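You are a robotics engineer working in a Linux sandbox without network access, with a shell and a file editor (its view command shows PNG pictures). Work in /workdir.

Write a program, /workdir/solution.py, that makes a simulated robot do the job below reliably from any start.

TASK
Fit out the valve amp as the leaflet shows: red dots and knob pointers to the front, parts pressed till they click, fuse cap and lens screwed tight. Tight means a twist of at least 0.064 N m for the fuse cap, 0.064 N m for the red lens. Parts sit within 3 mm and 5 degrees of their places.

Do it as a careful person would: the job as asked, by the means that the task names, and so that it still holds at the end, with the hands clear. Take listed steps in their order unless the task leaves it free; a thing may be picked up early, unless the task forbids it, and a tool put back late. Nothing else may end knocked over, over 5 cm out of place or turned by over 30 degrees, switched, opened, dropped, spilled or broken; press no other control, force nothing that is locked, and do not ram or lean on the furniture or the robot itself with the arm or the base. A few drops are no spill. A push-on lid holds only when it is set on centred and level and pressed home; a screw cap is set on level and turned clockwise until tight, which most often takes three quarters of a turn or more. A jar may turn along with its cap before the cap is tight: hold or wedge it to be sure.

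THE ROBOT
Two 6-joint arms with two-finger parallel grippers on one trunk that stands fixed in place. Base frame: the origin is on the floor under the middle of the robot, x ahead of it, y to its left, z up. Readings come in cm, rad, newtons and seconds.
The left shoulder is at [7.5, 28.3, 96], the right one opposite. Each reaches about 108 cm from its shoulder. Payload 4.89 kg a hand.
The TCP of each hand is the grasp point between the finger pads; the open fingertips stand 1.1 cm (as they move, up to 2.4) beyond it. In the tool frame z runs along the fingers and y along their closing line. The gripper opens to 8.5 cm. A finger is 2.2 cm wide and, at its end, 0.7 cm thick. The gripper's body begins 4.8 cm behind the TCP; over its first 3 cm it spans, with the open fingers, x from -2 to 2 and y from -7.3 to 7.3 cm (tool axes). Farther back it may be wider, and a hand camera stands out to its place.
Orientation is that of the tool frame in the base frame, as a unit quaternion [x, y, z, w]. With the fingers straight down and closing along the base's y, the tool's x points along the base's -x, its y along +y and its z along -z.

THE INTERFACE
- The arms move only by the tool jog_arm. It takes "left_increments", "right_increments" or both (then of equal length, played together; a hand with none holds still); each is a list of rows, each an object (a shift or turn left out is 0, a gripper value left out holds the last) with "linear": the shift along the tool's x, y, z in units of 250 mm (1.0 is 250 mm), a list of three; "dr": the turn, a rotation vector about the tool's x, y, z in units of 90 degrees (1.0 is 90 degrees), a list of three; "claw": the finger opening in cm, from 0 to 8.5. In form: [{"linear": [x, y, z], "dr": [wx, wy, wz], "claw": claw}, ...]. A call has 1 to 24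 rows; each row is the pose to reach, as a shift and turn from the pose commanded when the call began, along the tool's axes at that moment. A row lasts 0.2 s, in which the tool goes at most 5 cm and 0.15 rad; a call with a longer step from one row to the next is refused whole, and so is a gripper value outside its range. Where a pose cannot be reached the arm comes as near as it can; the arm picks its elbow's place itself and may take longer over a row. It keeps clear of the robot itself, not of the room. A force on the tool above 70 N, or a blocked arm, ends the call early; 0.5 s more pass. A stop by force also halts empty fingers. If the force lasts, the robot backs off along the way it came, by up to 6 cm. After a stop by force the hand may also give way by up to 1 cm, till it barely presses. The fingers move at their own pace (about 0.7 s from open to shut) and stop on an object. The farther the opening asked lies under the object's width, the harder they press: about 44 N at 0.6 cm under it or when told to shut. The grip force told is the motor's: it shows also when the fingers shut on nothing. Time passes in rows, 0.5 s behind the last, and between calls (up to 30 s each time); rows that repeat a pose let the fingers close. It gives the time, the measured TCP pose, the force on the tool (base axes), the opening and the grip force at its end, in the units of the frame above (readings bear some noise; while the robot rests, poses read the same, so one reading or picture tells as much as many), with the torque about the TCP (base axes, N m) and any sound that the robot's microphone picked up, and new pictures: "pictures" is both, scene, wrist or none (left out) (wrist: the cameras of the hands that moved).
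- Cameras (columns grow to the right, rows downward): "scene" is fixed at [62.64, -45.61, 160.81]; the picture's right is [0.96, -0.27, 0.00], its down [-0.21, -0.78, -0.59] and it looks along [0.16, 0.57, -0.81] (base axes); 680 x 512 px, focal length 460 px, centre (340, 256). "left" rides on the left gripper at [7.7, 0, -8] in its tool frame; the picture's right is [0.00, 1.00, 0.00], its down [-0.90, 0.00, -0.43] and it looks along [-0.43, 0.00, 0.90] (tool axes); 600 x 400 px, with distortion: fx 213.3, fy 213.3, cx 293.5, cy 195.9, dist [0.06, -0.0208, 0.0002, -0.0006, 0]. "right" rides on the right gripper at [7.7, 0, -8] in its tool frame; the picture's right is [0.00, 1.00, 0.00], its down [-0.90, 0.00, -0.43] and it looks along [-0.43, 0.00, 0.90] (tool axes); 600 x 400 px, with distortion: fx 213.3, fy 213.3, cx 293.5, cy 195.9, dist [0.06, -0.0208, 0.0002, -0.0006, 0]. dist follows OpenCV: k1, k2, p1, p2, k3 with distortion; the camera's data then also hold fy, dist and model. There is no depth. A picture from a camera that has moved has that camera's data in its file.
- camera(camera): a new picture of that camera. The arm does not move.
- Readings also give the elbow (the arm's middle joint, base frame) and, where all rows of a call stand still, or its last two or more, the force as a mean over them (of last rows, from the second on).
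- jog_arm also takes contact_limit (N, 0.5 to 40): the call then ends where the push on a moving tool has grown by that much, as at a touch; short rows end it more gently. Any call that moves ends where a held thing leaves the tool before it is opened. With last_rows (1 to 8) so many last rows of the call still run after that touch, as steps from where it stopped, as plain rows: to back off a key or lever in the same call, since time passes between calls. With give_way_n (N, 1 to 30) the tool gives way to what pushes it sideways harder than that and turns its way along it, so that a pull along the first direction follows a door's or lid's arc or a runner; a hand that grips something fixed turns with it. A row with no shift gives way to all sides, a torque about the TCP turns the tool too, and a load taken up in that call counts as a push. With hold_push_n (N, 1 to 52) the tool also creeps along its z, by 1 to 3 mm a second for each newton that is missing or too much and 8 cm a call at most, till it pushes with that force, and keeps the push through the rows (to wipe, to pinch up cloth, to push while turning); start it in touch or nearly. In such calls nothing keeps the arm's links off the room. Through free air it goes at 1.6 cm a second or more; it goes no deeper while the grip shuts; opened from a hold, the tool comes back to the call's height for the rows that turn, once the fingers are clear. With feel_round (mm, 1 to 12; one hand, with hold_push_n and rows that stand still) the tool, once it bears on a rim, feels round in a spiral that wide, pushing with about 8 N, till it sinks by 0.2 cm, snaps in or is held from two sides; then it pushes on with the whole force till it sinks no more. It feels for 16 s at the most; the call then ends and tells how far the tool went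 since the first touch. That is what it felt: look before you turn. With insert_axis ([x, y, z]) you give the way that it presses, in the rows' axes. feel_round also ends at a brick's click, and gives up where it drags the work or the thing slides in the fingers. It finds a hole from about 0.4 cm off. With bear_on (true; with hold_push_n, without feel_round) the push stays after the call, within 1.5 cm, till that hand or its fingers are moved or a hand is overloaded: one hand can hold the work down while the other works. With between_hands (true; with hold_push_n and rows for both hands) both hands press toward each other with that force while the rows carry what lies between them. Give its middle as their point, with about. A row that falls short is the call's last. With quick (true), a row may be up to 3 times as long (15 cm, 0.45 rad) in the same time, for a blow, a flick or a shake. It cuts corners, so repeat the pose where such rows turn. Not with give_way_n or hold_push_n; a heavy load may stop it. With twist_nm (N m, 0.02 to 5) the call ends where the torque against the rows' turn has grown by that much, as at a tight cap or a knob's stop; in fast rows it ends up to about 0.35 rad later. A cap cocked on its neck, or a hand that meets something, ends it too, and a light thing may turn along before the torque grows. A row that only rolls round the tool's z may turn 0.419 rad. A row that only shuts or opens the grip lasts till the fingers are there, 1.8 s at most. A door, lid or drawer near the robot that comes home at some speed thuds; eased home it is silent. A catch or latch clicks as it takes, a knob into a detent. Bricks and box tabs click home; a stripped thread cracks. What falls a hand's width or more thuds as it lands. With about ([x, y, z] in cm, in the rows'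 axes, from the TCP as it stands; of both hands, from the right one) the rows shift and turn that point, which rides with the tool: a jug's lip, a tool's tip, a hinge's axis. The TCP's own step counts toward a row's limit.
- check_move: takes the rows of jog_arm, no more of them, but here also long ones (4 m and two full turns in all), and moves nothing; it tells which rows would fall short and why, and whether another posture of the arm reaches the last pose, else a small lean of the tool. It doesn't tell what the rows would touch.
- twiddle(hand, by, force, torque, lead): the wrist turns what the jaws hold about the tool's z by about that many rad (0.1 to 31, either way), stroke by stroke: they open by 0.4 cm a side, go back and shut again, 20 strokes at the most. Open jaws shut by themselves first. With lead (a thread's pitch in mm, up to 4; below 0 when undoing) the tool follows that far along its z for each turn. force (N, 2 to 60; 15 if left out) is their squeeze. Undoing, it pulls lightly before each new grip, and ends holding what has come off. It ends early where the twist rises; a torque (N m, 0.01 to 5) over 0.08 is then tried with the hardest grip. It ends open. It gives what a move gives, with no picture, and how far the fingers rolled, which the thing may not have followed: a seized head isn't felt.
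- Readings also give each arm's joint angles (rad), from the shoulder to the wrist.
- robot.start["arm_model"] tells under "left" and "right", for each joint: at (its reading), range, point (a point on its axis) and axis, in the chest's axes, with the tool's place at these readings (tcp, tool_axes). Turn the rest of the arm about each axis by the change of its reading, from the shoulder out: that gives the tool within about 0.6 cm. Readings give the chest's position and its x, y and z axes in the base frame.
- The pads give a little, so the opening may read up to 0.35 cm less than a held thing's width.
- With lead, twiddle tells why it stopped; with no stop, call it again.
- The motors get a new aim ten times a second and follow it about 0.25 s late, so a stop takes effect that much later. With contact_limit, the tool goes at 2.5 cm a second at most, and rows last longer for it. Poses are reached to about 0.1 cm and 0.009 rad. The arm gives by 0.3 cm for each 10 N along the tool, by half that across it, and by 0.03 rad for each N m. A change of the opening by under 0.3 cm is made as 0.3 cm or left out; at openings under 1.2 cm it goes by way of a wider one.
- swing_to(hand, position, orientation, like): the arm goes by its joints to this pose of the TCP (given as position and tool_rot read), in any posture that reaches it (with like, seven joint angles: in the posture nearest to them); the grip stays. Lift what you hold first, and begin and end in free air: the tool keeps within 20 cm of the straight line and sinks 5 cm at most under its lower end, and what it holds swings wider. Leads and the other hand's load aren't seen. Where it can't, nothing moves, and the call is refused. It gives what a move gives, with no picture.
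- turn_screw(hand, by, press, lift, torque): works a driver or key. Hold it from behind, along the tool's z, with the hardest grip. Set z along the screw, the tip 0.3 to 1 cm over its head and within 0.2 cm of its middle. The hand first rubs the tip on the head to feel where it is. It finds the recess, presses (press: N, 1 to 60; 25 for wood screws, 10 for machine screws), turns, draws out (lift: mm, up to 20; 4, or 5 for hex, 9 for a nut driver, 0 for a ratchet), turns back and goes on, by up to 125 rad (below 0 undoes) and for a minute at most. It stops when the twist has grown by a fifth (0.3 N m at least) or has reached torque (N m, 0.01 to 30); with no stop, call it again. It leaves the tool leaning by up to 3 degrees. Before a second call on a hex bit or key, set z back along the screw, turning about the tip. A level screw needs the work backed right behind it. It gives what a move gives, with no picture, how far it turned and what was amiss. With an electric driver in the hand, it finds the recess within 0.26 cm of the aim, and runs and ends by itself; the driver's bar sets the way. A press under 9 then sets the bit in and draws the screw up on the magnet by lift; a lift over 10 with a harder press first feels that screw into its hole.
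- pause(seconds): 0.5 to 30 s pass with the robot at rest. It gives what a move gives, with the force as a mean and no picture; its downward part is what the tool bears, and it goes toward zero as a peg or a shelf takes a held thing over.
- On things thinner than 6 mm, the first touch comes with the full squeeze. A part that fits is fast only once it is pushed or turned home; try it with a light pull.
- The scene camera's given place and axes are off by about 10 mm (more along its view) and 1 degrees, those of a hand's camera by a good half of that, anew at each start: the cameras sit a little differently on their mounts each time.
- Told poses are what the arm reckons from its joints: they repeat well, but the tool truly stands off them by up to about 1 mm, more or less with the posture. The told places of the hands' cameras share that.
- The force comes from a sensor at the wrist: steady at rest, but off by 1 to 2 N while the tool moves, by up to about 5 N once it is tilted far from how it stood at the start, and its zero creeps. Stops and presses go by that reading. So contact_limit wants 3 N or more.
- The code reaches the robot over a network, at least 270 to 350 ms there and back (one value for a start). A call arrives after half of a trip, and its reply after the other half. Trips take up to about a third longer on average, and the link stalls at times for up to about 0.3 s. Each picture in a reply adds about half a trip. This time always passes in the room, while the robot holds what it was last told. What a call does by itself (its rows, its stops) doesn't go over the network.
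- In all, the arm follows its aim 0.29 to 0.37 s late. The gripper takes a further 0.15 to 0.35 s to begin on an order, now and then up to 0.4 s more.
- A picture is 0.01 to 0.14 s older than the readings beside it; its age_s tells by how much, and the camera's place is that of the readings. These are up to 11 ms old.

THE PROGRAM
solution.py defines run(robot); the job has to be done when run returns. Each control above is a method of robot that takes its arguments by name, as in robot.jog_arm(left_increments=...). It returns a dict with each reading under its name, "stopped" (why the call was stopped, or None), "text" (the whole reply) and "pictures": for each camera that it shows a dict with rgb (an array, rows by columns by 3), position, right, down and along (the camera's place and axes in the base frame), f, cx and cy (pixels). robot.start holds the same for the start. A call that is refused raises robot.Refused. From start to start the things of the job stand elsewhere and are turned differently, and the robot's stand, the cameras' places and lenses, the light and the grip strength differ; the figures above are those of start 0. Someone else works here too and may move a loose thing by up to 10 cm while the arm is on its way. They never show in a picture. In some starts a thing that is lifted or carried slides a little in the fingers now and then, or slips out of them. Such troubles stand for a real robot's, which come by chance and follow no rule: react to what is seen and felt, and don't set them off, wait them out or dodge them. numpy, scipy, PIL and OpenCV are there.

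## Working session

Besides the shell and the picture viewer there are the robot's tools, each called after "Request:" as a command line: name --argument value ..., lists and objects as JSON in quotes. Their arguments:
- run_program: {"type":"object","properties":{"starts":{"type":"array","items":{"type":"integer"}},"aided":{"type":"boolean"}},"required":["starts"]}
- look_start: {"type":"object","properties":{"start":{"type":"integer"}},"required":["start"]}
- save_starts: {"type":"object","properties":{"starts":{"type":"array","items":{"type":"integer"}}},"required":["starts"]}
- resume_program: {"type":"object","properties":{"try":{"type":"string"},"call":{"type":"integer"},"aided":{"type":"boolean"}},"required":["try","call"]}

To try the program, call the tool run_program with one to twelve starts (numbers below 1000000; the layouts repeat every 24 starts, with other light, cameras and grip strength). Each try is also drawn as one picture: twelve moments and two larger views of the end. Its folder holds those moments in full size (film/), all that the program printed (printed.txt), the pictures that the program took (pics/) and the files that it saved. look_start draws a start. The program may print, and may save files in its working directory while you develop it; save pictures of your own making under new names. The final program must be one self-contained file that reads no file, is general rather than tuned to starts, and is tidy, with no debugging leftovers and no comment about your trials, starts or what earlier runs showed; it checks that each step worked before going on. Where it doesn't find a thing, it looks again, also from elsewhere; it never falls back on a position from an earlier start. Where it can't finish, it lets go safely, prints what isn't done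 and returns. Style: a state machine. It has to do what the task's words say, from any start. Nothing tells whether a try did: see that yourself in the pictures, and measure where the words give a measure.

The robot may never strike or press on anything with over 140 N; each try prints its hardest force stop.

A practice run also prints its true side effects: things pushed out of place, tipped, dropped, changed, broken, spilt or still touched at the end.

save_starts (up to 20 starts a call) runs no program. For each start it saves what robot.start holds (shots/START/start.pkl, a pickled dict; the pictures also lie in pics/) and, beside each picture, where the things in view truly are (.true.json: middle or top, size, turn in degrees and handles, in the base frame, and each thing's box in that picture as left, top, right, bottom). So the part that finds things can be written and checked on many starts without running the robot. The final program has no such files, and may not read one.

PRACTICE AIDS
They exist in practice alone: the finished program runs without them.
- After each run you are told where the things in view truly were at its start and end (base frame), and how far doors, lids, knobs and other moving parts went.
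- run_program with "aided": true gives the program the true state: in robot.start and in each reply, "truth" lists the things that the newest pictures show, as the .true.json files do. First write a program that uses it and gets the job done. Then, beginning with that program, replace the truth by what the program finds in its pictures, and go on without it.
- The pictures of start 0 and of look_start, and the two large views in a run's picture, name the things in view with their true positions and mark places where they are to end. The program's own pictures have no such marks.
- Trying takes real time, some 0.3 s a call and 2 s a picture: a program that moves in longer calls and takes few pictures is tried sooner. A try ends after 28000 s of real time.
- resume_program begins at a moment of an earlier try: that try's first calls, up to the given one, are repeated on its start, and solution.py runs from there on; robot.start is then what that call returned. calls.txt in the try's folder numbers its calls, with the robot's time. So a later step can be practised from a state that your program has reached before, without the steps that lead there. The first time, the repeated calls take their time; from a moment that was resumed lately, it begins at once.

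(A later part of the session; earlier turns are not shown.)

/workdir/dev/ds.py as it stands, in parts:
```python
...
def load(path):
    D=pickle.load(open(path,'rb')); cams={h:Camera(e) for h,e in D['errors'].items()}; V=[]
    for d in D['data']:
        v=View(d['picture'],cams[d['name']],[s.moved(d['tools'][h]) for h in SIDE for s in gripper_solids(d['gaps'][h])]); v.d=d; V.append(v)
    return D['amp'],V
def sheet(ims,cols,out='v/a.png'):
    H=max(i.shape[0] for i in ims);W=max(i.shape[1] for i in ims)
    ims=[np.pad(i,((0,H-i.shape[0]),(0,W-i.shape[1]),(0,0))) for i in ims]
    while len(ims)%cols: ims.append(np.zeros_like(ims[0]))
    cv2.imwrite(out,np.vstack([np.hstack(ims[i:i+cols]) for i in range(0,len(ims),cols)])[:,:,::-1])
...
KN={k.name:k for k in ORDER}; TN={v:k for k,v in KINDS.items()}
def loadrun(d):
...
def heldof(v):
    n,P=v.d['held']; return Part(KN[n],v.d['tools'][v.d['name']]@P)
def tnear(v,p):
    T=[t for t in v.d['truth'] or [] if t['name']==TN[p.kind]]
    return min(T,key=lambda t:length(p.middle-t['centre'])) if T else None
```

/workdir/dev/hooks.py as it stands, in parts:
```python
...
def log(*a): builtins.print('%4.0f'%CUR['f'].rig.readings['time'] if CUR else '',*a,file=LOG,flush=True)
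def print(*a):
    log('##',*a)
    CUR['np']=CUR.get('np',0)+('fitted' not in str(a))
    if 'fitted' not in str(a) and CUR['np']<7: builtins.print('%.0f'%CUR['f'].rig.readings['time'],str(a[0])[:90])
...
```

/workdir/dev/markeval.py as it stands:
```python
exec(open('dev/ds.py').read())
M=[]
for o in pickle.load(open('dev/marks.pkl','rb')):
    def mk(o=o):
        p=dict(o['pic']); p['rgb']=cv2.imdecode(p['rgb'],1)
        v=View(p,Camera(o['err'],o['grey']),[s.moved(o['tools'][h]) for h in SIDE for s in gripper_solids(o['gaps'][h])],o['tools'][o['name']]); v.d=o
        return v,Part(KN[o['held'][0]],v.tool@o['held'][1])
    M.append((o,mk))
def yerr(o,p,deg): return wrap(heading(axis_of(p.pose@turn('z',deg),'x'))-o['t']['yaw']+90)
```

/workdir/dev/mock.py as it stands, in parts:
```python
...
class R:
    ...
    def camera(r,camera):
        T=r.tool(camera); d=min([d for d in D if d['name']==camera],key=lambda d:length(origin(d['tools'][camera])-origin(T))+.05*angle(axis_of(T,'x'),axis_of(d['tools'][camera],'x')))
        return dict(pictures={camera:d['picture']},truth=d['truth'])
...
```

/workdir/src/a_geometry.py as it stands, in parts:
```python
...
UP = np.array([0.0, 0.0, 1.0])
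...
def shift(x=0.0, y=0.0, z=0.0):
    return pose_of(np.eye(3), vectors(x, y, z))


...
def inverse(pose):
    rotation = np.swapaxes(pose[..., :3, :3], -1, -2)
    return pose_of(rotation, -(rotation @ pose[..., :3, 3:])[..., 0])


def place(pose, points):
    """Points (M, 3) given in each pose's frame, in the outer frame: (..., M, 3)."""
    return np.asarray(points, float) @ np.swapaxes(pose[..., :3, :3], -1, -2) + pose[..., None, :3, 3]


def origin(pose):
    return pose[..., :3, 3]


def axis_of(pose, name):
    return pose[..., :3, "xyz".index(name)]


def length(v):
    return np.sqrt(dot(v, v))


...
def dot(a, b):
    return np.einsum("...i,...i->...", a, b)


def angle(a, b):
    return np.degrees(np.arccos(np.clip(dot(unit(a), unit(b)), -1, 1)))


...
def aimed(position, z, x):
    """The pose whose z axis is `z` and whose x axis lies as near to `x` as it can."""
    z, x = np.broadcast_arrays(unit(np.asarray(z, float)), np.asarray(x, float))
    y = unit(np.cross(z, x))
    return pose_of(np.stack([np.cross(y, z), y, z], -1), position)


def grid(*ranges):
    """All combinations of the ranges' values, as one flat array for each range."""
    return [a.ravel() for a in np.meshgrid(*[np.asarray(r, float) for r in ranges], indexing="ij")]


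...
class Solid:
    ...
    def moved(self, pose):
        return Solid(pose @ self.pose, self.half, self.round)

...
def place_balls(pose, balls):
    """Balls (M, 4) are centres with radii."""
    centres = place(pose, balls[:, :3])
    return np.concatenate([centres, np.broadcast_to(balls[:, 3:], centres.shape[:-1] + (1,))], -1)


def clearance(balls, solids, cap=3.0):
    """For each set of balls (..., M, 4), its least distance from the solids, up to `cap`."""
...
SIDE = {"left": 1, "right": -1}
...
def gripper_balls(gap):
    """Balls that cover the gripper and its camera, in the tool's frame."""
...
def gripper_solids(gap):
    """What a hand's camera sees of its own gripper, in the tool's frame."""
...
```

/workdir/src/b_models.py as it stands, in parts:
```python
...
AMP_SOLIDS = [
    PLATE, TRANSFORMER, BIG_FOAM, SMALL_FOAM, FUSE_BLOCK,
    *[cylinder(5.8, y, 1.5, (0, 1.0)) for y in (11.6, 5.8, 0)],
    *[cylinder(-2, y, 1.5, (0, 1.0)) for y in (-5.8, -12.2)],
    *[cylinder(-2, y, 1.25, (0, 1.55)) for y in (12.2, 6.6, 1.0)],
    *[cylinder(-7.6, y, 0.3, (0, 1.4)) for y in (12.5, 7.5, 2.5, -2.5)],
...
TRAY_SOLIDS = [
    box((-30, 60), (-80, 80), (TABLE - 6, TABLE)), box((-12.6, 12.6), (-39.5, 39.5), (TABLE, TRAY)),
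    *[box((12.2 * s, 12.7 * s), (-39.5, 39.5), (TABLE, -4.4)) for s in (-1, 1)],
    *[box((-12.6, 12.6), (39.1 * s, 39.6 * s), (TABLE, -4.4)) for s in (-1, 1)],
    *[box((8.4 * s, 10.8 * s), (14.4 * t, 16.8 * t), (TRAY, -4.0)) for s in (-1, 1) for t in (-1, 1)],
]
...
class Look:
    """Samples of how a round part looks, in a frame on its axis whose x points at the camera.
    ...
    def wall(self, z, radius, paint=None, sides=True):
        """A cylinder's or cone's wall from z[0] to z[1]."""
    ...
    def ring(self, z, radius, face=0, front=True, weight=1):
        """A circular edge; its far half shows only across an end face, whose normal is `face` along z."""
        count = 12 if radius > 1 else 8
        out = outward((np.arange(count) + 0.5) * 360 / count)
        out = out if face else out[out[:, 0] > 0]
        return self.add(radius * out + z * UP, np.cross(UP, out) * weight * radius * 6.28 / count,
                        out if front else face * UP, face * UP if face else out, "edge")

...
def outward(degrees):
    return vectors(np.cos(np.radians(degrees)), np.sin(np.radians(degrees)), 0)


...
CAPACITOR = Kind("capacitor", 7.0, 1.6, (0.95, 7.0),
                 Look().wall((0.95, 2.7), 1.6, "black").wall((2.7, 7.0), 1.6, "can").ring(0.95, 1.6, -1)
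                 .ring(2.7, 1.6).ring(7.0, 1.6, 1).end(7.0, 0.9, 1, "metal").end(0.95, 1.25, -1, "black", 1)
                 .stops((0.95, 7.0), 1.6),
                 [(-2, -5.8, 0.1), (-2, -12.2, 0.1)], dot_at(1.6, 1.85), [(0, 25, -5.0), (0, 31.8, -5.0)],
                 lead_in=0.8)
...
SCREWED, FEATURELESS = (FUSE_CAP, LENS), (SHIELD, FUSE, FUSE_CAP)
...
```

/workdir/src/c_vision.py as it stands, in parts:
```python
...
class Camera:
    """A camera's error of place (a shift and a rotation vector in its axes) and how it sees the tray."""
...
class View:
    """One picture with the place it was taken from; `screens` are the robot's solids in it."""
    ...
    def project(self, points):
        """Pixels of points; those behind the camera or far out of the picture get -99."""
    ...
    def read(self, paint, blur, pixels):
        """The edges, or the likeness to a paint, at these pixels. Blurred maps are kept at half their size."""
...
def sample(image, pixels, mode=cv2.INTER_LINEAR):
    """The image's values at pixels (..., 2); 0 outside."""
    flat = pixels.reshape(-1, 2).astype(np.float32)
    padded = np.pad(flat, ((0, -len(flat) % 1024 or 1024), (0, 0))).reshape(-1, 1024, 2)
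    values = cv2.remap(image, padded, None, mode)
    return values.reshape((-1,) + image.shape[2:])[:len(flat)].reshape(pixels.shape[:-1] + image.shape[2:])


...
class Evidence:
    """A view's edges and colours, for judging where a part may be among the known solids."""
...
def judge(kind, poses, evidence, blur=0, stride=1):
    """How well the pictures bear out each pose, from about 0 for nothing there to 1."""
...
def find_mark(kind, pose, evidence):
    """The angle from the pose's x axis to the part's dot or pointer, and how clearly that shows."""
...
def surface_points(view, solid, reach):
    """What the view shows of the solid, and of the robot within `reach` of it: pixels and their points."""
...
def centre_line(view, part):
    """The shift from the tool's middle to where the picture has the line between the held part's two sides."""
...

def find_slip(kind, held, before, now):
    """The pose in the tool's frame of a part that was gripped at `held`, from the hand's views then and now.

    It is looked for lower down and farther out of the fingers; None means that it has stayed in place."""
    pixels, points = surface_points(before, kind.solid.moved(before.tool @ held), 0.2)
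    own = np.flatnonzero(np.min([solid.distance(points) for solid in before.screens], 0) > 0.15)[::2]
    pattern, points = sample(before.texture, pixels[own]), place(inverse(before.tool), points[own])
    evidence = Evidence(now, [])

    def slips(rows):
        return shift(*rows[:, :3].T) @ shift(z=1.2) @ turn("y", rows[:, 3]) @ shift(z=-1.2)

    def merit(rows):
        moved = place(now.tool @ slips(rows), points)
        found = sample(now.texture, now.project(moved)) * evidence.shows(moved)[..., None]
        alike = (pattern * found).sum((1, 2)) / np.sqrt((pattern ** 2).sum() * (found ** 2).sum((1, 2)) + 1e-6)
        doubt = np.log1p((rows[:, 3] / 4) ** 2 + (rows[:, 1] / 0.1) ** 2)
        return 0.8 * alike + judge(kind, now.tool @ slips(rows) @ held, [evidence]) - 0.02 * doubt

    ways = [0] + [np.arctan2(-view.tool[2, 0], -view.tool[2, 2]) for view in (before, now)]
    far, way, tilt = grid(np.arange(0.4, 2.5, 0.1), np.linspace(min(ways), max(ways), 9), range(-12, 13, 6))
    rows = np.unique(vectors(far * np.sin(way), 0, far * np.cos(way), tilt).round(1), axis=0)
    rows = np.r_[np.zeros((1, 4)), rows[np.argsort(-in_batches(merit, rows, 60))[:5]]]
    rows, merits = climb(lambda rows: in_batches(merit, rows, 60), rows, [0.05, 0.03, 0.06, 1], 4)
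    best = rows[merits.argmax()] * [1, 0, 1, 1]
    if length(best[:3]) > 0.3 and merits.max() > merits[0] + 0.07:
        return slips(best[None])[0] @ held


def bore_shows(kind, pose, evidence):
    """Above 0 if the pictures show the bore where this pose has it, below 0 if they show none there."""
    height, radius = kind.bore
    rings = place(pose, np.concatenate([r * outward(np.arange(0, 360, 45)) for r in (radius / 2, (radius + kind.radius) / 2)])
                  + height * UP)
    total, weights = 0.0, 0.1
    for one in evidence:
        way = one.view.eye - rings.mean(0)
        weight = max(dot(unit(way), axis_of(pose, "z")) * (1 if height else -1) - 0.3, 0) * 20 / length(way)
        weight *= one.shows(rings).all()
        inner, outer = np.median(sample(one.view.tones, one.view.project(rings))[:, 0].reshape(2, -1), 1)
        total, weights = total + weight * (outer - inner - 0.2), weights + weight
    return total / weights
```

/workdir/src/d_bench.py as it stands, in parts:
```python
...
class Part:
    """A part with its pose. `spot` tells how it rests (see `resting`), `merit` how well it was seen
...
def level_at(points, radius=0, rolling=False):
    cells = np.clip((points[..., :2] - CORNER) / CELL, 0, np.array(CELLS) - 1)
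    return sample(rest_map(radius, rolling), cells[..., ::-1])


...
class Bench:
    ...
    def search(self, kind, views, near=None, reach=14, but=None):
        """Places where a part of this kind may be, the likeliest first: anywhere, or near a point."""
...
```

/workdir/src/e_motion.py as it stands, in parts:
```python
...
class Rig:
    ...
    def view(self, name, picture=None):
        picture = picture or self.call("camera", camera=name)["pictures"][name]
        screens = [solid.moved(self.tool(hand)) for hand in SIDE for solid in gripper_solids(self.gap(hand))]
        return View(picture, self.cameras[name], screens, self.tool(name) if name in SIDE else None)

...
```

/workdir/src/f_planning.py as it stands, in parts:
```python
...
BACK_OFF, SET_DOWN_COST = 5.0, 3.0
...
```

View /workdir/v/a.png

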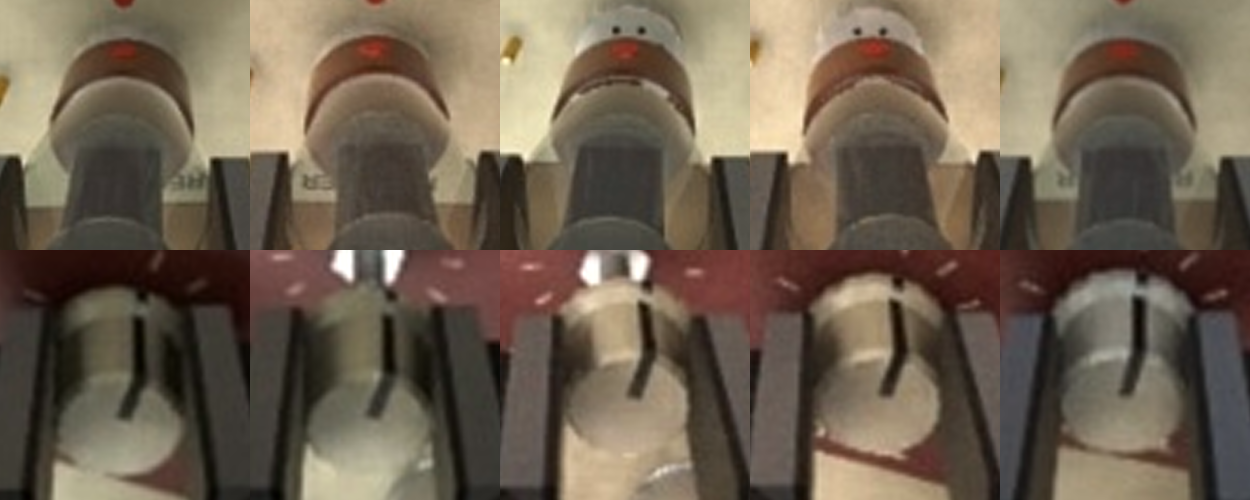

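```bash
cd /workdir && cat > /tmp/a.py <<'E'
exec(open('dev/markeval.py').read())
def cl(view,part,mode,sig,lim,reach=1.5,inner=0):
    pixels, points = surface_points(view, part.solid, reach)
    side = axis_of(view.tool, "y")
    across = dot(points - origin(view.tool), side)
    loc=place(inverse(part.pose), points)
    from_mark = loc[:, 2] - part.kind.mark[2][1]
    w=np.exp(-(from_mark / sig) ** 2)*(np.abs(across)<lim)*(np.abs(across)>inner)
    if mode=='tex': im=view.texture; flip=np.array([1,1,1,1,-1])
    elif mode=='edge': im=view.edges; flip=np.array([1,-1])
    elif mode=='grad':
        t=view.tones*np.float32([1,1.5,1.5]); im=cv2.Sobel(t,-1,1,0,scale=1/8); im=im/np.sqrt(dot(im,im)+0.05**2)[...,None]; flip=-np.ones(3)
    a=sample(im,pixels)*w[:,None]*flip
    offsets = np.arange(-0.25, 0.25, 0.01)
    mirrored = points + 2 * (offsets[:, None] - across)[..., None] * side
    profile = (sample(im, view.project(mirrored))*a).sum((1,2))
    peak = np.clip(profile - (0.7 * profile.max() + 0.3 * profile.min()), 0, None) ** 2
    return side * (peak @ offsets) / peak.sum()
def plane(view,part,mode,zs,rr,lo):
    # dense samples on and around the part's own rings
    side=axis_of(view.tool,'y'); F=aimed(origin(part.pose),axis_of(part.pose,'z'),np.cross(side,axis_of(part.pose,'z')))
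    z,r,d=grid(zs,rr,np.arange(0,360,6)); P=place(F,r[:,None]*outward(d)+z[:,None]*UP)
    keep=np.abs(dot(P-origin(F),side))>lo; P=P[keep]
    across=dot(P-origin(view.tool),side)
    t=view.tones*np.float32([1,1.5,1.5]); im=cv2.Sobel(t,-1,1,0,scale=1/8); im=im/np.sqrt(dot(im,im)+0.05**2)[...,None]
    offsets = np.arange(-0.25, 0.25, 0.01); c0=dot(origin(F)-origin(view.tool),side)
    A=P+(offsets[:,None,None]-c0)*side; B=A-2*(across-c0)[:,None]*side
    profile=-(sample(im,view.project(A))*sample(im,view.project(B))).sum((1,2))
    peak = np.clip(profile - (0.7 * profile.max() + 0.3 * profile.min()), 0, None) ** 2
    return side * (peak @ offsets) / peak.sum()
VAR={'old':lambda v,p:centre_line(v,p),'none':lambda v,p:np.zeros(3)}
for mode in('tex','edge','grad'):
    for sig in(.8,1.5): VAR[mode+str(sig)]=lambda v,p,mode=mode,sig=sig:cl(v,p,mode,sig,9,inner=.45*p.kind.radius)
VAR['gradown']=lambda v,p:cl(v,p,'grad',1.5,9,0.1,.45*p.kind.radius)
ZS={'knob':([1.7],[.8,.85,.9,.95]),'rectifier':([1.05,1.5,2,2.5,2.8],[1.5,1.58,1.66]),'power valve':([1.05,1.5,2,2.5,2.8],[1.5,1.58,1.66]),'capacitor':([.95,1.5,2,2.5],[1.5,1.6,1.7]),'small valve':([1.7,2.3,3,3.7],[.8,.9,1,1.1])}
VAR['plane']=lambda v,p:plane(v,p,'grad',*ZS[p.kind.name],.45*p.kind.radius)
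R={}
for o,mk in M:
    v,p=mk(); E=[Evidence(v,[])]
    for n,f in VAR.items():
        deg,c=find_mark(p.kind,shift(*f(v,p))@p.pose,E); R.setdefault(p.kind.name,{}).setdefault(n,[]).append(yerr(o,p,deg))
print(' '*12,*['%11s'%n for n in VAR])
for k,r in R.items(): print('%12s'%k,*['%5.1f/%4.1f '%(np.sqrt(np.mean(np.square(e))),np.abs(e).max()) for e in r.values()])
E
time python /tmp/a.py
```

```text
                     old        none      tex0.8      tex1.5     edge0.8     edge1.5     grad0.8     grad1.5     gradown       plane
 power valve   0.7/ 1.6    1.2/ 2.8    0.7/ 1.5    0.7/ 1.6    0.7/ 1.6    0.6/ 1.5    0.7/ 1.7    0.7/ 1.8    0.9/ 2.2    1.0/ 2.3 
   rectifier   1.9/ 5.7    1.1/ 2.9    1.6/ 5.2    1.7/ 5.6    1.6/ 5.3    1.7/ 5.5    2.4/ 7.9    1.9/ 6.2    1.6/ 6.0    0.9/ 2.5 
   capacitor   0.8/ 1.9    1.4/ 3.5    0.9/ 2.0    0.8/ 1.8    0.9/ 2.0    0.8/ 1.8    0.8/ 2.1    0.8/ 2.0    0.8/ 2.0    1.3/ 3.7 
 small valve   1.3/ 3.6    1.9/ 4.6    1.5/ 3.5    1.4/ 3.5    1.4/ 3.4    1.4/ 3.5    1.6/ 3.7    1.5/ 3.7    2.0/ 5.5    1.3/ 4.0 
        knob   1.4/ 4.4    3.1/ 7.1    1.3/ 3.4    1.3/ 3.8    1.3/ 3.4    1.4/ 3.7    1.3/ 3.5    1.3/ 3.7    1.9/ 5.7    2.6/ 7.6 
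real	1m42.502s
user	3m16.888s
sys	0m6.250s
```

```bash
cd /workdir && f(){ awk -v a=$2 -v b=$3 '$1>=a && $1<=b' runs/022_start$1/log.txt | grep -v "  amp\|stock" | cut -c1-150; echo; }; f 6 822 900; f 6 400 493;  f 5 400 461; grep -h "press .*[0-9] $" runs/02[0-2]_start*/log.txt | grep -v " [0-9]@[-0-9.]* $" | cut -c1-140 | head; grep -h -B1 "capacitor fitted" runs/02[0-2]_start*/log.txt | grep press | cut -c12-140 | head -30
```

```text
 844   held mark [-5.06  0.66] ERR[-0.05 -0.03 -0.17] tilt1 yaw0.1
 852    call 4.5 F [ 0.8 -0.1 -1.6] M0.010 gap 3.2 over0.69  the force on the tool change
 858    press 3@0.72 6@0.70 -2@0.74 
 859   held mark [-0.52  0.72] ERR[-0.05 -0.05 -0.16] tilt1 yaw-0.5
 879    press 4@0.73 10@0.68 12@0.46 17@0.44 22@0.37 25@0.23 26@-0.09 21@-0.69 -3@-0.70 click
 883 ## capacitor fitted
 894   exam l 2 small valve [ -7.9  28.5 180.    3.    0.    0. ] m0.37 ERR[ 0.07 -0.14 -0.02] tilt0 yaw25.0
 894   mark 2 ERR[ 0.07 -0.14 -0.02] tilt0 yaw-0.7
 894   plan 1.3 left tilt0 lean0 tip1.9 w 2.1 -> None

 414    press 6@0.18 11@0.16 18@0.13 22@0.07 27@-0.07 31@-0.15 38@-0.19 42@-0.30 47@-0.33 51@-0.56 0@-0.55 click
 419 ## cage fitted
 431   exam l 2 capacitor [  0.1  25.  180.    3.    0.    0. ] m0.30 ERR[ 0.16 -0.11 -0.09] tilt0 yaw-35.0
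 431   mark 2 ERR[ 0.16 -0.11 -0.09] tilt0 yaw-1.1
 431   plan 1.2 left tilt0 lean0 tip2.6 w 3.2 -> None
 454   held mark [0.96 0.65] ERR[ 0.14 -0.    0.02] tilt1 yaw-0.8
 461    call 4.5 F [ 0.7 -0.4 -0.3] M-0.010 gap 3.2 over0.90  the force on the tool change
 467    press 5@0.87 6@0.87 0@0.87 
 476    hemmed -0@0.99 1@1.06 1@1.04 2@0.93 False
 493    call 8 4 F [-2.9 -7.5  8.8] M0.030 gap 3.2 over0.48  None h: [0.61, 0.05, -0.41]

 406    press 5@0.03 11@0.02 19@0.01 22@-0.08 -1@-0.08 click
 411 ## cage fitted
 430   exam l 3 capacitor [ -6.2  43.6 172.3   1.   -0.1   0.6] m0.36 ERR[-0.03  0.02 -0.17] tilt90
 430   plan 10.5 left tilt45 lean46 tip4.5 w 3.2 -> [  0.   31.8 180.    3.    0.    0. ]
 460 ## the capacitor has slid in the fingers
 460   held ERR[ 0.38  0.23 -0.08] tilt1 yaw-96.2

 577    press 4@0.69 6@0.66 -4@0.66 
 764    press 2@0.76 5@0.73 -3@0.75 
1212    press 4@87.15 11@87.15 15@86.97 20@86.83 24@86.73 30@86.64 35@86.52 38@86.35 44@86.25 48@86.14 -1@86.25 
1373    press 1@0.51 -0@0.25 2@0.09 7@0.08 -1@0.10 
1653    press 5@1.41 6@1.41 -0@1.41 
1720    press 0@0.38 2@0.29 5@0.26 -0@0.29 
1782    press -1@0.40 1@0.15 3@0.08 6@0.07 -1@0.09 
2064    press 1@0.25 6@0.24 -1@0.35 
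2326    press 6@0.31 -0@0.32 
 534    press 4@0.77 5@0.74 7@0.71 -0@0.71 
ss 2@0.67 8@0.66 12@0.49 17@0.41 16@-0.02 -2@-0.03 click
ss 2@0.77 7@0.67 11@0.56 17@0.47 21@0.42 26@0.33 24@-0.09 -4@-0.08 click
ss 6@0.71 10@0.56 15@0.50 20@0.40 19@-0.06 1@-0.06 click
ss 2@0.54 9@0.52 14@0.45 18@0.35 17@-0.04 -4@-0.04 click
ss 6@0.68 12@0.61 18@0.57 23@0.49 22@0.08 0@0.08 click
ss 2@0.70 9@0.64 14@0.54 12@0.11 -3@0.11 click
ss 5@0.72 8@0.58 13@0.47 19@0.42 24@0.35 22@-0.07 -4@-0.07 click
ss 1@0.58 7@0.56 13@0.45 17@0.37 16@-0.02 -4@-0.02 click
ss 2@0.58 11@0.52 16@0.42 17@0.06 -5@0.06 click
ss 8@89.56 18@89.55 26@89.55 27@89.19 1@89.23 click
ss 6@0.80 11@0.76 13@0.57 19@0.48 24@0.39 22@-0.01 0@-0.01 click
ss 2@0.45 9@0.45 14@0.35 18@0.29 17@-0.09 -3@-0.09 click
ss 6@0.55 13@0.54 18@0.48 24@0.40 22@-0.05 1@-0.05 click
ss 13@0.44 18@0.42 24@0.37 29@0.30 28@-0.12 8@-0.12 click
ss 3@0.62 8@0.61 13@0.51 18@0.43 17@0.02 -4@0.02 click
ss 5@0.69 10@0.64 14@0.45 19@0.38 24@0.31 23@-0.10 0@-0.11 click
ss 2@0.56 10@0.55 14@0.47 18@0.39 18@-0.03 -5@-0.03 click
ss 5@0.76 10@0.67 12@0.48 18@0.45 23@0.37 26@0.32 27@0.04 23@-0.62 0@-0.62 click
ss 5@0.76 9@0.57 14@0.52 20@0.41 24@0.36 23@-0.07 0@-0.07 click
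ss 13@0.40 20@0.37 19@-0.03 9@-0.03 click
ss 6@0.48 14@0.47 18@0.35 18@-0.02 1@-0.02 click
ss 2@0.53 8@0.53 14@0.48 14@0.11 -3@0.11 click
ss 7@89.54 14@89.53 20@89.52 27@89.52 32@89.51 31@89.16 1@89.15 click
ss 3@0.60 10@0.57 15@0.50 19@0.45 24@0.33 22@-0.07 -5@-0.07 click
ss 6@0.64 12@0.54 18@0.49 23@0.42 22@-0.02 0@-0.02 click
ss 1@0.51 8@0.49 12@0.41 11@-0.02 -4@-0.02 click
ss 5@0.73 8@0.53 13@0.49 19@0.40 23@0.34 22@-0.16 -0@-0.16 click
ss 4@0.73 10@0.68 12@0.46 17@0.44 22@0.37 25@0.23 26@-0.09 21@-0.69 -3@-0.70 click
ss 5@0.75 11@0.73 13@0.49 18@0.43 17@-0.02 0@-0.02 click
ss 5@0.73 10@0.67 16@0.67 17@0.39 23@0.37 22@-0.08 0@-0.08 click
```

```bash
cd /workdir && cat > dev/slips3.py <<'E'
exec(open('dev/ds.py').read())
import os
OUT=[]
for d in sorted(glob.glob('runs/02[0-9]_start*')):
    if not os.path.exists(d+'/shots.pkl'): continue
    D,V=loadrun(d.split('/')[1]); g=None
    def pack(v): x=v.d; return dict(run=d[5:],pic=x['picture'],name=x['name'],err=D['errors'][x['name']],grey=v.camera.grey,tools=x['tools'],gaps=x['gaps'],held=x['held'],t=tnear(v,heldof(v)),state=x['state'],time=x['time'])
    for v in V:
        x=v.d
        if x['held'] and x['state']=='lift': g=pack(v)
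        if x['held'] and x['state'] in('line_up','recover') and g: OUT.append((g,pack(v)))
pickle.dump(OUT,open('dev/slips.pkl','wb')); print(len(OUT))
E
cat > dev/slipeval.py <<'E'
exec(open('dev/ds.py').read())
def mk(o):
    p=dict(o['pic']); p['rgb']=cv2.imdecode(p['rgb'],1)
    v=View(p,Camera(o['err'],o['grey']),[s.moved(o['tools'][h]) for h in SIDE for s in gripper_solids(o['gaps'][h])],o['tools'][o['name']]); v.d=o
    return v
S=pickle.load(open('dev/slips.pkl','rb'))
def toolerr(o,held):
    T=o['tools'][o['name']]; k=KN[o['held'][0]]
    return (np.array(o['t']['centre'])-Part(k,T@held).middle)@T[:3,:3] if o['t'] else np.full(3,np.nan)
E
python dev/slips3.py; cat > /tmp/a.py <<'E'
exec(open('dev/slipeval.py').read())
n=0
for g,o in S:
    k=KN[o['held'][0]]; e0=toolerr(g,g['held'][1]); e1=toolerr(o,g['held'][1]); mv=e1-e0
    P=None if k in FEATURELESS else find_slip(k,g['held'][1],mk(g),mk(o))
    if P is not None or length(mv)>.25:
        print(o['run'][2:],'%.0f'%o['time'],k.name[:9],o['state'][:3],'gap',o['gaps'][o['name']],'moved',mv.round(1),'tilt',o['t'] and o['t']['tilt'],'| found',None if P is None else (toolerr(o,P).round(1),int(angle(axis_of(P,'z'),axis_of(g['held'][1],'z')))))
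E
python /tmp/a.py
```

```text
373
1_start16 1605 knob lin gap 2.0 moved [-0.  -0.   0.3] tilt 0 | found None
2_start17 478 capacitor lin gap 3.2 moved [-0.1 -0.2 -0.1] tilt 1 | found None
2_start17 541 capacitor lin gap 3.2 moved [-0.2  0.2  0. ] tilt 0 | found None
2_start17 737 capacitor lin gap 3.2 moved [-0.1  0.3 -0. ] tilt 1 | found None
2_start17 985 shield lin gap 2.8 moved [ 0.1 -0.  -0.2] tilt 4 | found None
2_start17 1947 shield lin gap 2.8 moved [ 0.2 -0.1 -0.2] tilt 6 | found None
2_start2 632 capacitor lin gap 3.2 moved [-0.1  0.  -0. ] tilt 1 | found (array([ 0.3,  0. , -0.3]), 0)
2_start21 1305 shield lin gap 2.9 moved [ 0.3 -0.2 -0.1] tilt 0 | found None
2_start5 460 capacitor lin gap 3.2 moved [-0.9  0.   0.8] tilt 1 | found (array([ 0.2, -0. , -0.4]), 0)
2_start5 496 capacitor rec gap 3.2 moved [-0.9  0.   0.8] tilt 0 | found (array([ 0.3,  0. , -0.3]), 1)
2_start5 500 capacitor lin gap 3.2 moved [-0.9  0.   0.7] tilt 4 | found (array([ 0.3, -0. , -0.4]), 4)
2_start5 537 capacitor rec gap 3.2 moved [-1.   0.1  0.7] tilt 1 | found (array([ 0.4,  0. , -0.7]), 5)
2_start5 541 capacitor lin gap 3.2 moved [-1.   0.   0.6] tilt 5 | found (array([ 0.3,  0. , -0.6]), 5)
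2_start5 1543 knob lin gap 2.0 moved [ 0.  -0.1  0.3] tilt 0 | found None
2_start6 562 capacitor rec gap 3.2 moved [ 0.   0.1 -1. ] tilt 17 | found None
2_start6 570 capacitor lin gap 3.2 moved [ 0.  -0.1 -1. ] tilt 16 | found (array([ 0.2, -0.1, -2. ]), 13)
2_start7 472 capacitor lin gap 3.1 moved [ 0. -0. -0.] tilt 1 | found (array([ 0.7,  0. , -0.9]), 0)
```

```bash
cd /workdir && ls runs/022_start17 | head; grep -n " 144[0-9]\.[0-9]" runs/022_start17/calls.txt | cut -c1-260 | head -5; cat > /tmp/a.py <<'E'
exec(open('dev/ds.py').read())
ims=[]
for d in ('022_start17','022_start14','022_start23','022_start1'):
    D,V=loadrun(d); T=[float(l.split()[0]) for l in open(f'runs/{d}/log.txt') if 'touched something at the shield' in l]
    for t in T[:3]:
        v=[v for v in V if v.d['state']=='pick' and v.d['time']<t][-1]; n,P,spot=v.d['part']; p=Part(KN[n],P,spot)
        tool=v.tool@shift(z=BACK_OFF); gap=v.d['gaps'][v.d['name']]
        B=place_balls(inverse(D['amp'])@tool,gripper_balls(gap)); low=B[:,2]-B[:,3]-level_at(B); i=low.argmin()
        c=[clearance(B[j:j+1],AMP_SOLIDS+TRAY_SOLIDS) for j in range(len(B))]; j=np.argmin(c)
        print(d,t,spot.round(1),'lean%.0f'%angle(axis_of(tool,'z'),-UP),'side%.0f'%(90-angle(axis_of(tool,'y'),UP)),'camup%.1f'%axis_of(tool,'x')[2],'clear%.2f'%c[j],gripper_balls(gap)[j].round(1),B[j].round(1),'ERR',(p.middle-tnear(v,p)['centre']).round(2))
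        ims.append(v.rgb[100:,100:500])
sheet(ims[:6],3)
E
python /tmp/a.py
```

```text
calls.txt
film
film.png
log.txt
pics
printed.txt
shots.pkl
solution.py
737:737 1440.5 s jog_arm
738:738 1440.8 s camera
739:739 1444.7 s jog_arm
740:740 1447.0 s jog_arm
022_start17 1447.0 [ -9.4 -34.  269.6   1.    0.    1.3] lean53 side0 camup0.8 clear-0.17 [-1.  -3.   2.1  0.1] [-12.3 -34.6  -4.5   0.1] ERR [0.12 0.07 0.08]
022_start17 1482.0 [ -9.4 -34.  269.6   1.    0.    0.9] lean53 side0 camup0.8 clear-0.15 [-1.  -3.   2.1  0.1] [-12.3 -35.5  -4.4   0.1] ERR [0.09 0.04 0.12]
022_start17 1582.0 [ -7.3 -36.4 180.4   1.   -0.    3.1] lean48 side0 camup-0.7 clear-0.26 [ 1.  -3.   2.1  0.1] [ -8.9 -39.4  -4.6   0.1] ERR [0.18 0.08 0.05]
022_start14 1271.0 [ -9.3 -34.  269.1   1.   -0.   -0.3] lean52 side0 camup0.8 clear-0.21 [-1.  -3.   2.1  0.1] [-12.3 -35.6  -4.6   0.1] ERR [-0.01  0.04  0.03]
022_start14 1306.0 [ -9.3 -34.1 269.    1.   -0.   -0.5] lean51 side-0 camup0.8 clear-0.12 [-1.  -3.   2.1  0.1] [-12.2 -35.6  -4.5   0.1] ERR [0.04 0.01 0.03]
022_start23 1054.0 [ -9.4 -34.   89.7   1.   -0.1  -0.2] lean45 side0 camup0.7 clear-0.12 [-1.   3.   2.1  0.1] [-12.3 -32.4  -4.4   0.1] ERR [ 0.08 -0.07 -0.04]
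022_start1 1673.0 [ -9.5 -33.9  90.5   1.   -0.1  -0. ] lean45 side-0 camup0.7 clear-0.25 [-1.   3.   2.1  0.1] [-12.3 -33.2  -4.6   0.1] ERR [ 0.02  0.01 -0.06]
022_start1 1715.0 [ -9.5 -34.   90.2   1.   -0.1   0.1] lean45 side-0 camup0.7 clear-0.24 [-1.   3.   2.1  0.1] [-12.3 -32.3  -4.6   0.1] ERR [ 0.01 -0.01 -0.07]
```

```bash
cd /workdir && grep -h "call 8 4" runs/02[0-2]_start*/log.txt | sed 's/it sank and bears again, or /SANK/' | awk '{$1="";$2="";$3="";$4=""; print}' | cut -c1-110 | sort -k8,8; grep -h "hemmed" runs/02[0-2]_start*/log.txt | grep -c True; grep -h FELT runs/02[0-2]_start*/log.txt; for k in "power valve" rectifier cage capacitor "small valve" shield knob fuse "fuse cap" lens; do :; done; python - <<'E'
import glob,re,collections,numpy as np
R=collections.defaultdict(list)
for f in glob.glob('/workdir/runs/02[0-2]_start*/log.txt'):
    kind=None;first=False
    for l in open(f):
        m=re.search(r'exam \w \d ([a-z ]+) \[',l)
        if m: kind=m[1]
        m=re.search(r'plan .*-> (.*)',l)
        if m: tgt='seat' if 'None' in m[1] else 'hole' if ' 3. ' in m[1] else 'flat'; first=True
        m=re.search(r'call 4.5 .*over(-?[\d.]+)',l)
        if m and first: R[kind,tgt].append(float(m[1])); first=False
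for k in sorted(R):
    if k[1]!='flat': print(k,len(R[k]),np.percentile(R[k],[0,10,25,50,75,90,100]).round(2))
E
```

```text
    F [ 0.5 -0.1 1.3] M0.020 gap 2.04 over0.05 SANK h: [0.23, 0.03, -0.67]
    F [ 0.8 -0.2 2.5] M-0.070 gap 2.75 over0.05 SANK : [0.31, -0.14, -1.15]
    F [ 1.4 -0.4 1.7] M0.020 gap 2.76 over0.17 SANK : [-0.18, 0.05, -1.18]
    F [ 2. -0.4 1.4] M0.050 gap 2.76 over4.93 SANK h: [-0.1, 0.09, -0.01]
    F [ 0.4 -1. 2.7] M0.070 gap 2.81 over-0.04 SANK : [-0.21, 0.08, -1.21]
    F [-4.2 -1.5 8. ] M-0.120 gap 3.12 over-0.02 None [-0.05, -0.17, -0.05]
    F [ -2.2 -14.3 8.9] M-0.240 gap 3.16 over0.00 None h: [0.09, 0.05, -0.05]
    F [ 0.6 -2.6 8.3] M0.080 gap 3.16 over-0.00 None : [-0.02, 0.08, -0.01]
    F [ 1.3 -1.2 2.8] M0.140 gap 3.16 over0.03 SANK [-0.01, -0.11, -0.92]
    F [ 1.9 -0.7 3.6] M0.130 gap 3.16 over0.03 SANK : [-0.03, -0.23, -1.0]
    F [ 5.9 -3.9 6.2] M-0.110 gap 3.16 over0.13 None uch: [0.0, 0.03, 0.01]
    F [-2.2 0.5 -2. ] M-0.060 gap 3.16 over0.16 SANK : [0.32, -0.11, -0.07]
    F [ 7. -1. 7.9] M0.030 gap 3.17 over0.38 None h: [0.36, 0.16, -0.42]
    F [ 1.1 -1. 0.9] M0.030 gap 3.19 over0.48 SANK ch: [0.12, 0.1, -0.35]
    F [ 8. -1.5 10. ] M0.170 gap 3.17 over0.32 None : [-0.39, -0.23, 0.12]
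    F [-0.6 -0.5 -1.1] M-0.010 gap 3.16 over-0.01 SANK : [-0.05, 0.16, -0.01]
    F [-0.6 0.9 1.2] M-0.010 gap 2.89 over-0.03 SANK : [0.09, -0.09, -1.27]
    F [0.2 0.6 1.9] M-0.120 gap 2.81 over-0.03 SANK h: [-0.2, 0.11, -1.22]
    F [0.9 1. 1.9] M0.020 gap 1.96 over-0.08 SANK h: [-0.08, -0.07, 0.0]
    F [2.4 0.3 2.8] M-0.030 gap 2.89 over-0.09 SANK : [0.91, -0.02, -5.05]
    F [0. 1.3 1.4] M0.010 gap 2.89 over-0.14 snap SANK : [0.11, -0.02, -1.39]
    F [-1.4 -1.1 6.9] M0.110 gap 3.0 over-2.20 None : [-0.93, 0.11, -4.54]
    F [-0.3 -0.1 1.5] M-0.050 gap 3.12 over0.01 SANK : [0.33, -0.03, -0.98]
    F [-0.5 0. 0.6] M0.010 gap 2.04 over0.01 SANK uch: [0.16, 0.0, 0.01]
    F [-0.1 1. 1.6] M0.000 gap 2.03 over0.03 SANK h: [0.22, 0.05, -0.66]
    F [-0.7 0.5 1.1] M0.000 gap 2.81 over0.05 SANK h: [0.11, 0.14, -1.17]
    F [-0.5 -0.2 1.3] M-0.010 gap 2.03 over0.06 SANK ch: [0.18, 0.0, -0.66]
    F [-1.1 3.5 0.9] M-0.360 gap 3.16 over0.10 SANK : [0.33, -0.04, -0.96]
    F [0.3 0.6 3.4] M-0.010 gap 2.75 over0.10 SANK h: [0.16, 0.04, -1.15]
    F [-0.2 0.4 1.6] M-0.020 gap 2.03 over0.12 SANK h: [0.16, 0.02, -0.66]
    F [3. 1.3 3.2] M-0.110 gap 2.88 over0.12 SANK h: [-0.27, 0.1, -1.21]
    F [0.3 0.7 1.2] M0.000 gap 2.03 over0.13 SANK h: [0.11, 0.02, -0.66]
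    F [-0.1 -0.2 0.8] M0.040 gap 3.17 over0.16 SANK [-0.03, -0.13, -0.02]
    F [-0.3 2.5 0.6] M-0.210 gap 3.2 over0.16 SANK h: [0.05, 0.03, -0.81]
    F [-1.1 0. -0.3] M-0.020 gap 2.76 over0.18 SANK [-0.24, -0.04, -1.24]
    F [-1.2 2.1 4.1] M-0.220 gap 2.75 over0.23 SANK h: [0.13, -0.05, -1.2]
    F [-1.2 -0.3 -1.2] M0.010 gap 3.16 over0.27 SANK h: [0.05, 0.02, -1.02]
    F [-0.2 2.7 0.2] M-0.310 gap 3.13 over0.34 SANK [-0.03, -0.23, -0.98]
    F [-6. -8.9 7.5] M-0.010 gap 3.19 over0.45 None ch: [0.0, 0.27, -0.36]
    F [6.8 1.8 7.2] M-0.010 gap 3.2 over0.45 None : [-0.05, 0.03, -0.31]
    F [-2.9 -7.5 8.8] M0.030 gap 3.2 over0.48 None h: [0.61, 0.05, -0.41]
    F [-0.3 -1.7 1.1] M-0.020 gap 3.2 over0.55 SANK h: [0.04, 0.08, -0.28]
    F [-0.3 -0.2 1.2] M0.010 gap 3.2 over0.64 SANK : [0.15, -0.02, -0.18]
    F [-0.1 -1.7 0.9] M-0.020 gap 3.2 over0.68 SANK : [-0.05, 0.16, -0.14]
    F [-0.8 -0.5 0.2] M-0.010 gap 3.19 over0.72 SANK h: [-0.2, 0.19, -0.19]
    F [1.4 3. 7.5] M-0.290 gap 3.16 over0.95 None h: [-0.09, 0.0, -0.09]
    F [1.5 1.9 7.6] M-0.340 gap 3.16 over0.97 None : [-0.06, 0.05, -0.08]
    F [-2.3 -1.4 6.9] M-0.060 gap 3.17 over0.98 None ch: [0.0, 0.08, -0.11]
0
1121   FELT 0 ERR[-0.   -0.04 -0.23] tilt85
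1408   FELT 0 ERR[ 0.01  0.12 -0.35] tilt3 yaw18.0
 484   FELT 0 ERR[ 0.03 -0.17 -0.08] tilt3 yaw-89.0
 579   FELT 0 ERR[ 0.19  0.24 -0.81] tilt30
('cage', 'seat') 16 [-0.01  0.04  0.1   0.13  0.27  0.85  0.96]
('capacitor', 'hole') 19 [-0.3  -0.03  0.05  0.22  0.96  1.02  1.24]
('capacitor', 'seat') 31 [0.45 0.54 0.61 0.71 0.76 0.82 0.9 ]
('fuse', 'seat') 12 [-0.05 -0.04 -0.    0.04  0.08  0.66  1.8 ]
('fuse cap', 'seat') 12 [-0.17  0.12  0.15  0.2   0.24  0.27  0.32]
('knob', 'seat') 48 [0.03 0.07 0.12 0.2  0.87 0.96 1.1 ]
('lens', 'seat') 12 [0.31 0.32 0.36 0.38 0.4  0.46 0.51]
('power valve', 'seat') 38 [0.01 0.06 0.09 0.12 0.16 0.17 0.66]
('rectifier', 'seat') 19 [0.03 0.05 0.1  0.14 0.16 0.2  0.21]
('shield', 'seat') 44 [-0.07  0.04  0.1   0.25  1.27  1.62  4.99]
('small valve', 'hole') 5 [-0.72 -0.42  0.03  0.24  0.47  0.48  0.48]
('small valve', 'seat') 46 [-0.05  0.03  0.08  0.16  0.65  0.72  0.75]
```

```bash
cd /workdir && cat dev/slips2.py | head -30; awk '$1>=440 && $1<=560' runs/022_start7/log.txt | cut -c1-130 | head -14; cat > /tmp/a.py <<'E'
exec(open('dev/slipeval.py').read())
src=open('src/c_vision.py').read(); src=src[src.index('def find_slip'):src.index('def bore_shows')]
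src=src.replace("    if length(best[:3]) > 0.3 and","    G[:]=[merits.max()-merits[0],best,judge(kind,now.tool@slips(best[None])@held,[evidence])[0]-judge(kind,(now.tool@held)[None],[evidence])[0],np.diff(judge(kind,before.tool@slips(np.array([0*best,best]))@held,[Evidence(before,[])]))[0],merits[0]]\n    if length(best[:3]) > 0.3 and")
G=[]; exec(src)
for g,o in S:
    k=KN[o['held'][0]]
    if k in FEATURELESS: continue
    mv=toolerr(o,g['held'][1])-toolerr(g,g['held'][1]); find_slip(k,g['held'][1],mk(g),mk(o))
    if G[0]>.035 and length(G[1][:3])>.3: print(o['run'][2:],'%.0f'%o['time'],k.name[:9],'moved',mv.round(1),'gain%.2f'%G[0],G[1].round(1),'judge%.2f before%.2f m0 %.2f'%tuple(G[2:]))
E
python /tmp/a.py
```

```text
exec(open('dev/ds.py').read())
import os
np.set_printoptions(precision=2,suppress=True)
from multiprocessing import Pool
def pairs(d):
    D,V=loadrun(d); last=None
    for v in V:
        if not v.d['held']: continue
        if v.d['state']=='lift': last=v
        elif v.d['state']=='line_up' and last and last.d['held'][0]==v.d['held'][0] and v.d['time']-last.d['time']<60:
            k=KN[v.d['held'][0]]; H=last.d['held'][1]; a,b=Part(k,last.tool@H),Part(k,v.tool@H); ta,tb=tnear(last,a),tnear(v,b)
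            if ta and tb and length(a.middle-ta['centre'])<3 and length(b.middle-tb['centre'])<3:
                yield k,H,last,v,(ta['centre']-a.middle)@last.tool[:3,:3],(tb['centre']-b.middle)@v.tool[:3,:3]
            last=None
def job(d):
    out=[]
    for k,H,a,b,e0,e1 in pairs(d):
        if k in (FUSE,FUSE_CAP) or (len(sys.argv)>1 and k.name.replace(' ','_') not in sys.argv[1]): continue
        P=find_slip(k,H,a,b); est=np.zeros(3) if P is None else Part(k,P).middle-Part(k,H).middle
        out.append((d,b.d['time'],k.name,e0,e1,est,angle(axis_of(H,'z'),-UP)))
    return out
if __name__=='__main__':
    RUNS=[os.path.basename(d) for d in sorted(glob.glob('runs/0*')) if d[5:8]>='016' and os.path.exists(d+'/shots.pkl') and pickle.load(open(d+'/shots.pkl','rb'))['data'][0]['truth']]
    with Pool(2) as p: R=sum(p.map(job,RUNS,1),[])
    from collections import Counter; print(Counter(r[2] for r in R))
    for r in R:
        if length(r[5])>0 or length(r[4]-r[3])>.35: print(r[0][:3]+r[0][9:],'%.0f'%r[1],r[2],'grip',r[3],'true',r[4],'est',r[5],'tilt%.0f'%r[6],'BAD'*int(length(r[4]-r[5])>.4))
 472 ## the capacitor has slid in the fingers
 472   held ERR[ 0.16 -0.05 -1.19] tilt1 yaw33.9
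 477    call 4.5 F [ 1.7 -0.9  1.2] M0.020 gap 3.12 over-0.17  the force on the tool change
 495   exam l 2 capacitor [ 4.4 31.6 -2.   1.  -0.   1. ] m0.34 ERR[-0.02 -0.01 -0.05] tilt90
 495   plan 13.8 left tilt90 lean1 tip2.1 w 3.2 -> [ -1.  29. 270.   1.   0.   0.]
 521   held ERR[ 0.06  0.03 -0.08] tilt88
 529    call 4.5 F [0.6 0.1 0.7] M0.020 gap 3.16 over-0.06  the force on the tool change
 549   exam l 3 capacitor [ -0.9  28.8 269.8   1.   -0.1  -0.1] m0.39 ERR[ 0.06 -0.09 -0.07] tilt90
 549   plan 10.7 left tilt53 lean37 tip4.5 w 3.2 -> [  0.   31.8 180.    3.    0.    0. ]
1_start16 624 capacitor moved [-0.1  0.  -0. ] gain0.05 [-0.2  0.   0.3 -0.4] judge0.20 before0.09 m0 0.64
1_start22 473 capacitor moved [0.  0.  0.1] gain0.05 [-0.1 -0.   0.3  1.2] judge0.07 before0.06 m0 0.59
2_start1 1401 small val moved [-0.1 -0.  -0. ] gain0.05 [ 0.6 -0.   0.5  0.3] judge0.08 before0.01 m0 0.12
2_start17 478 capacitor moved [-0.1 -0.2 -0.1] gain0.05 [-0.3 -0.   0.3 -1.5] judge0.10 before0.01 m0 0.53
2_start17 671 capacitor moved [0.1 0.1 0.1] gain0.07 [-0.1 -0.   0.4 -0.8] judge0.18 before0.14 m0 0.33
2_start2 632 capacitor moved [-0.1  0.  -0. ] gain0.09 [-0.2 -0.   0.4  0.4] judge0.15 before0.07 m0 0.50
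2_start5 460 capacitor moved [-0.9  0.   0.8] gain0.51 [-1.1 -0.   1.   0.9] judge0.34 before-0.17 m0 0.03
2_start5 496 capacitor moved [-0.9  0.   0.8] gain0.47 [-1.1  0.   1.   1.7] judge0.30 before-0.17 m0 0.06
2_start5 500 capacitor moved [-0.9  0.   0.7] gain0.48 [-1.2  0.   1.   4.7] judge0.34 before-0.15 m0 0.01
2_start5 537 capacitor moved [-1.   0.1  0.7] gain0.45 [-1.4  0.   1.3  5.9] judge0.34 before-0.21 m0 -0.03
2_start5 541 capacitor moved [-1.   0.   0.6] gain0.38 [-1.4  0.   1.2  5.4] judge0.28 before-0.21 m0 -0.01
2_start5 765 capacitor moved [-0. -0.  0.] gain0.04 [-0.3  0.   0.4  1. ] judge0.02 before0.08 m0 0.31
2_start5 1543 knob moved [ 0.  -0.1  0.3] gain0.05 [-0.   0.   0.3  0.8] judge0.14 before-0.09 m0 0.77
2_start6 570 capacitor moved [ 0.  -0.1 -1. ] gain0.13 [ -0.    0.    0.9 -13.1] judge0.24 before-0.23 m0 0.04
2_start7 472 capacitor moved [ 0. -0. -0.] gain0.13 [-0.7 -0.   1.  -0.8] judge0.27 before0.17 m0 0.46
2_start7 702 capacitor moved [0.  0.  0.1] gain0.06 [-0.3  0.   0.3 -0.1] judge0.15 before0.22 m0 0.52
```

```bash
cd /workdir && cat > /tmp/a.py <<'E'
exec(open('dev/slipeval.py').read())
W=[]
for g,o in S:
    if o['held'][0]=='capacitor' and o['t'] and length(toolerr(o,g['held'][1]))<.35:
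        v=mk(o); P=v.tool@g['held'][1]; P=shift(*(o['t']['centre']-Part(CAPACITOR,P).middle))@P; W.append((Evidence(v,[]),P))
print(len(W))
def sc(look,dz=0): 
    k=replace(CAPACITOR,look=look); return np.mean([judge(k,(P@shift(z=dz))[None],[e])[0] for e,P in W])
for r in (1.45,1.5,1.55,1.6,1.65): print('r',r,'can %.3f'%sc(Look().wall((2.7,7),r)),'base %.3f'%sc(Look().wall((.95,2.7),r)),'top',np.round([sc(Look().ring(z,r,1)) for z in(6.7,6.85,7,7.15)],2),'mid',np.round([sc(Look().ring(z,r)) for z in(2.4,2.55,2.7,2.85,3)],2),'low',np.round([sc(Look().ring(z,r,-1)) for z in(.65,.8,.95,1.1,1.25)],2))
E
python /tmp/a.py
```

```text
75
r 1.45 can 0.100 base 0.060 top [0.04 0.09 0.13 0.08] mid [0.04 0.08 0.1  0.08 0.05] low [0.06 0.09 0.11 0.1  0.05]
r 1.5 can 0.127 base 0.082 top [0.04 0.1  0.14 0.07] mid [0.02 0.06 0.12 0.11 0.04] low [0.05 0.07 0.12 0.14 0.07]
r 1.55 can 0.139 base 0.095 top [0.03 0.1  0.12 0.07] mid [0.01 0.04 0.11 0.13 0.05] low [0.03 0.05 0.1  0.16 0.1 ]
r 1.6 can 0.106 base 0.083 top [0.04 0.09 0.1  0.06] mid [0.01 0.02 0.08 0.13 0.07] low [0.01 0.03 0.06 0.14 0.11]
r 1.65 can 0.043 base 0.055 top [0.05 0.09 0.08 0.06] mid [0.   0.02 0.05 0.11 0.07] low [0.   0.01 0.03 0.1  0.1 ]
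```

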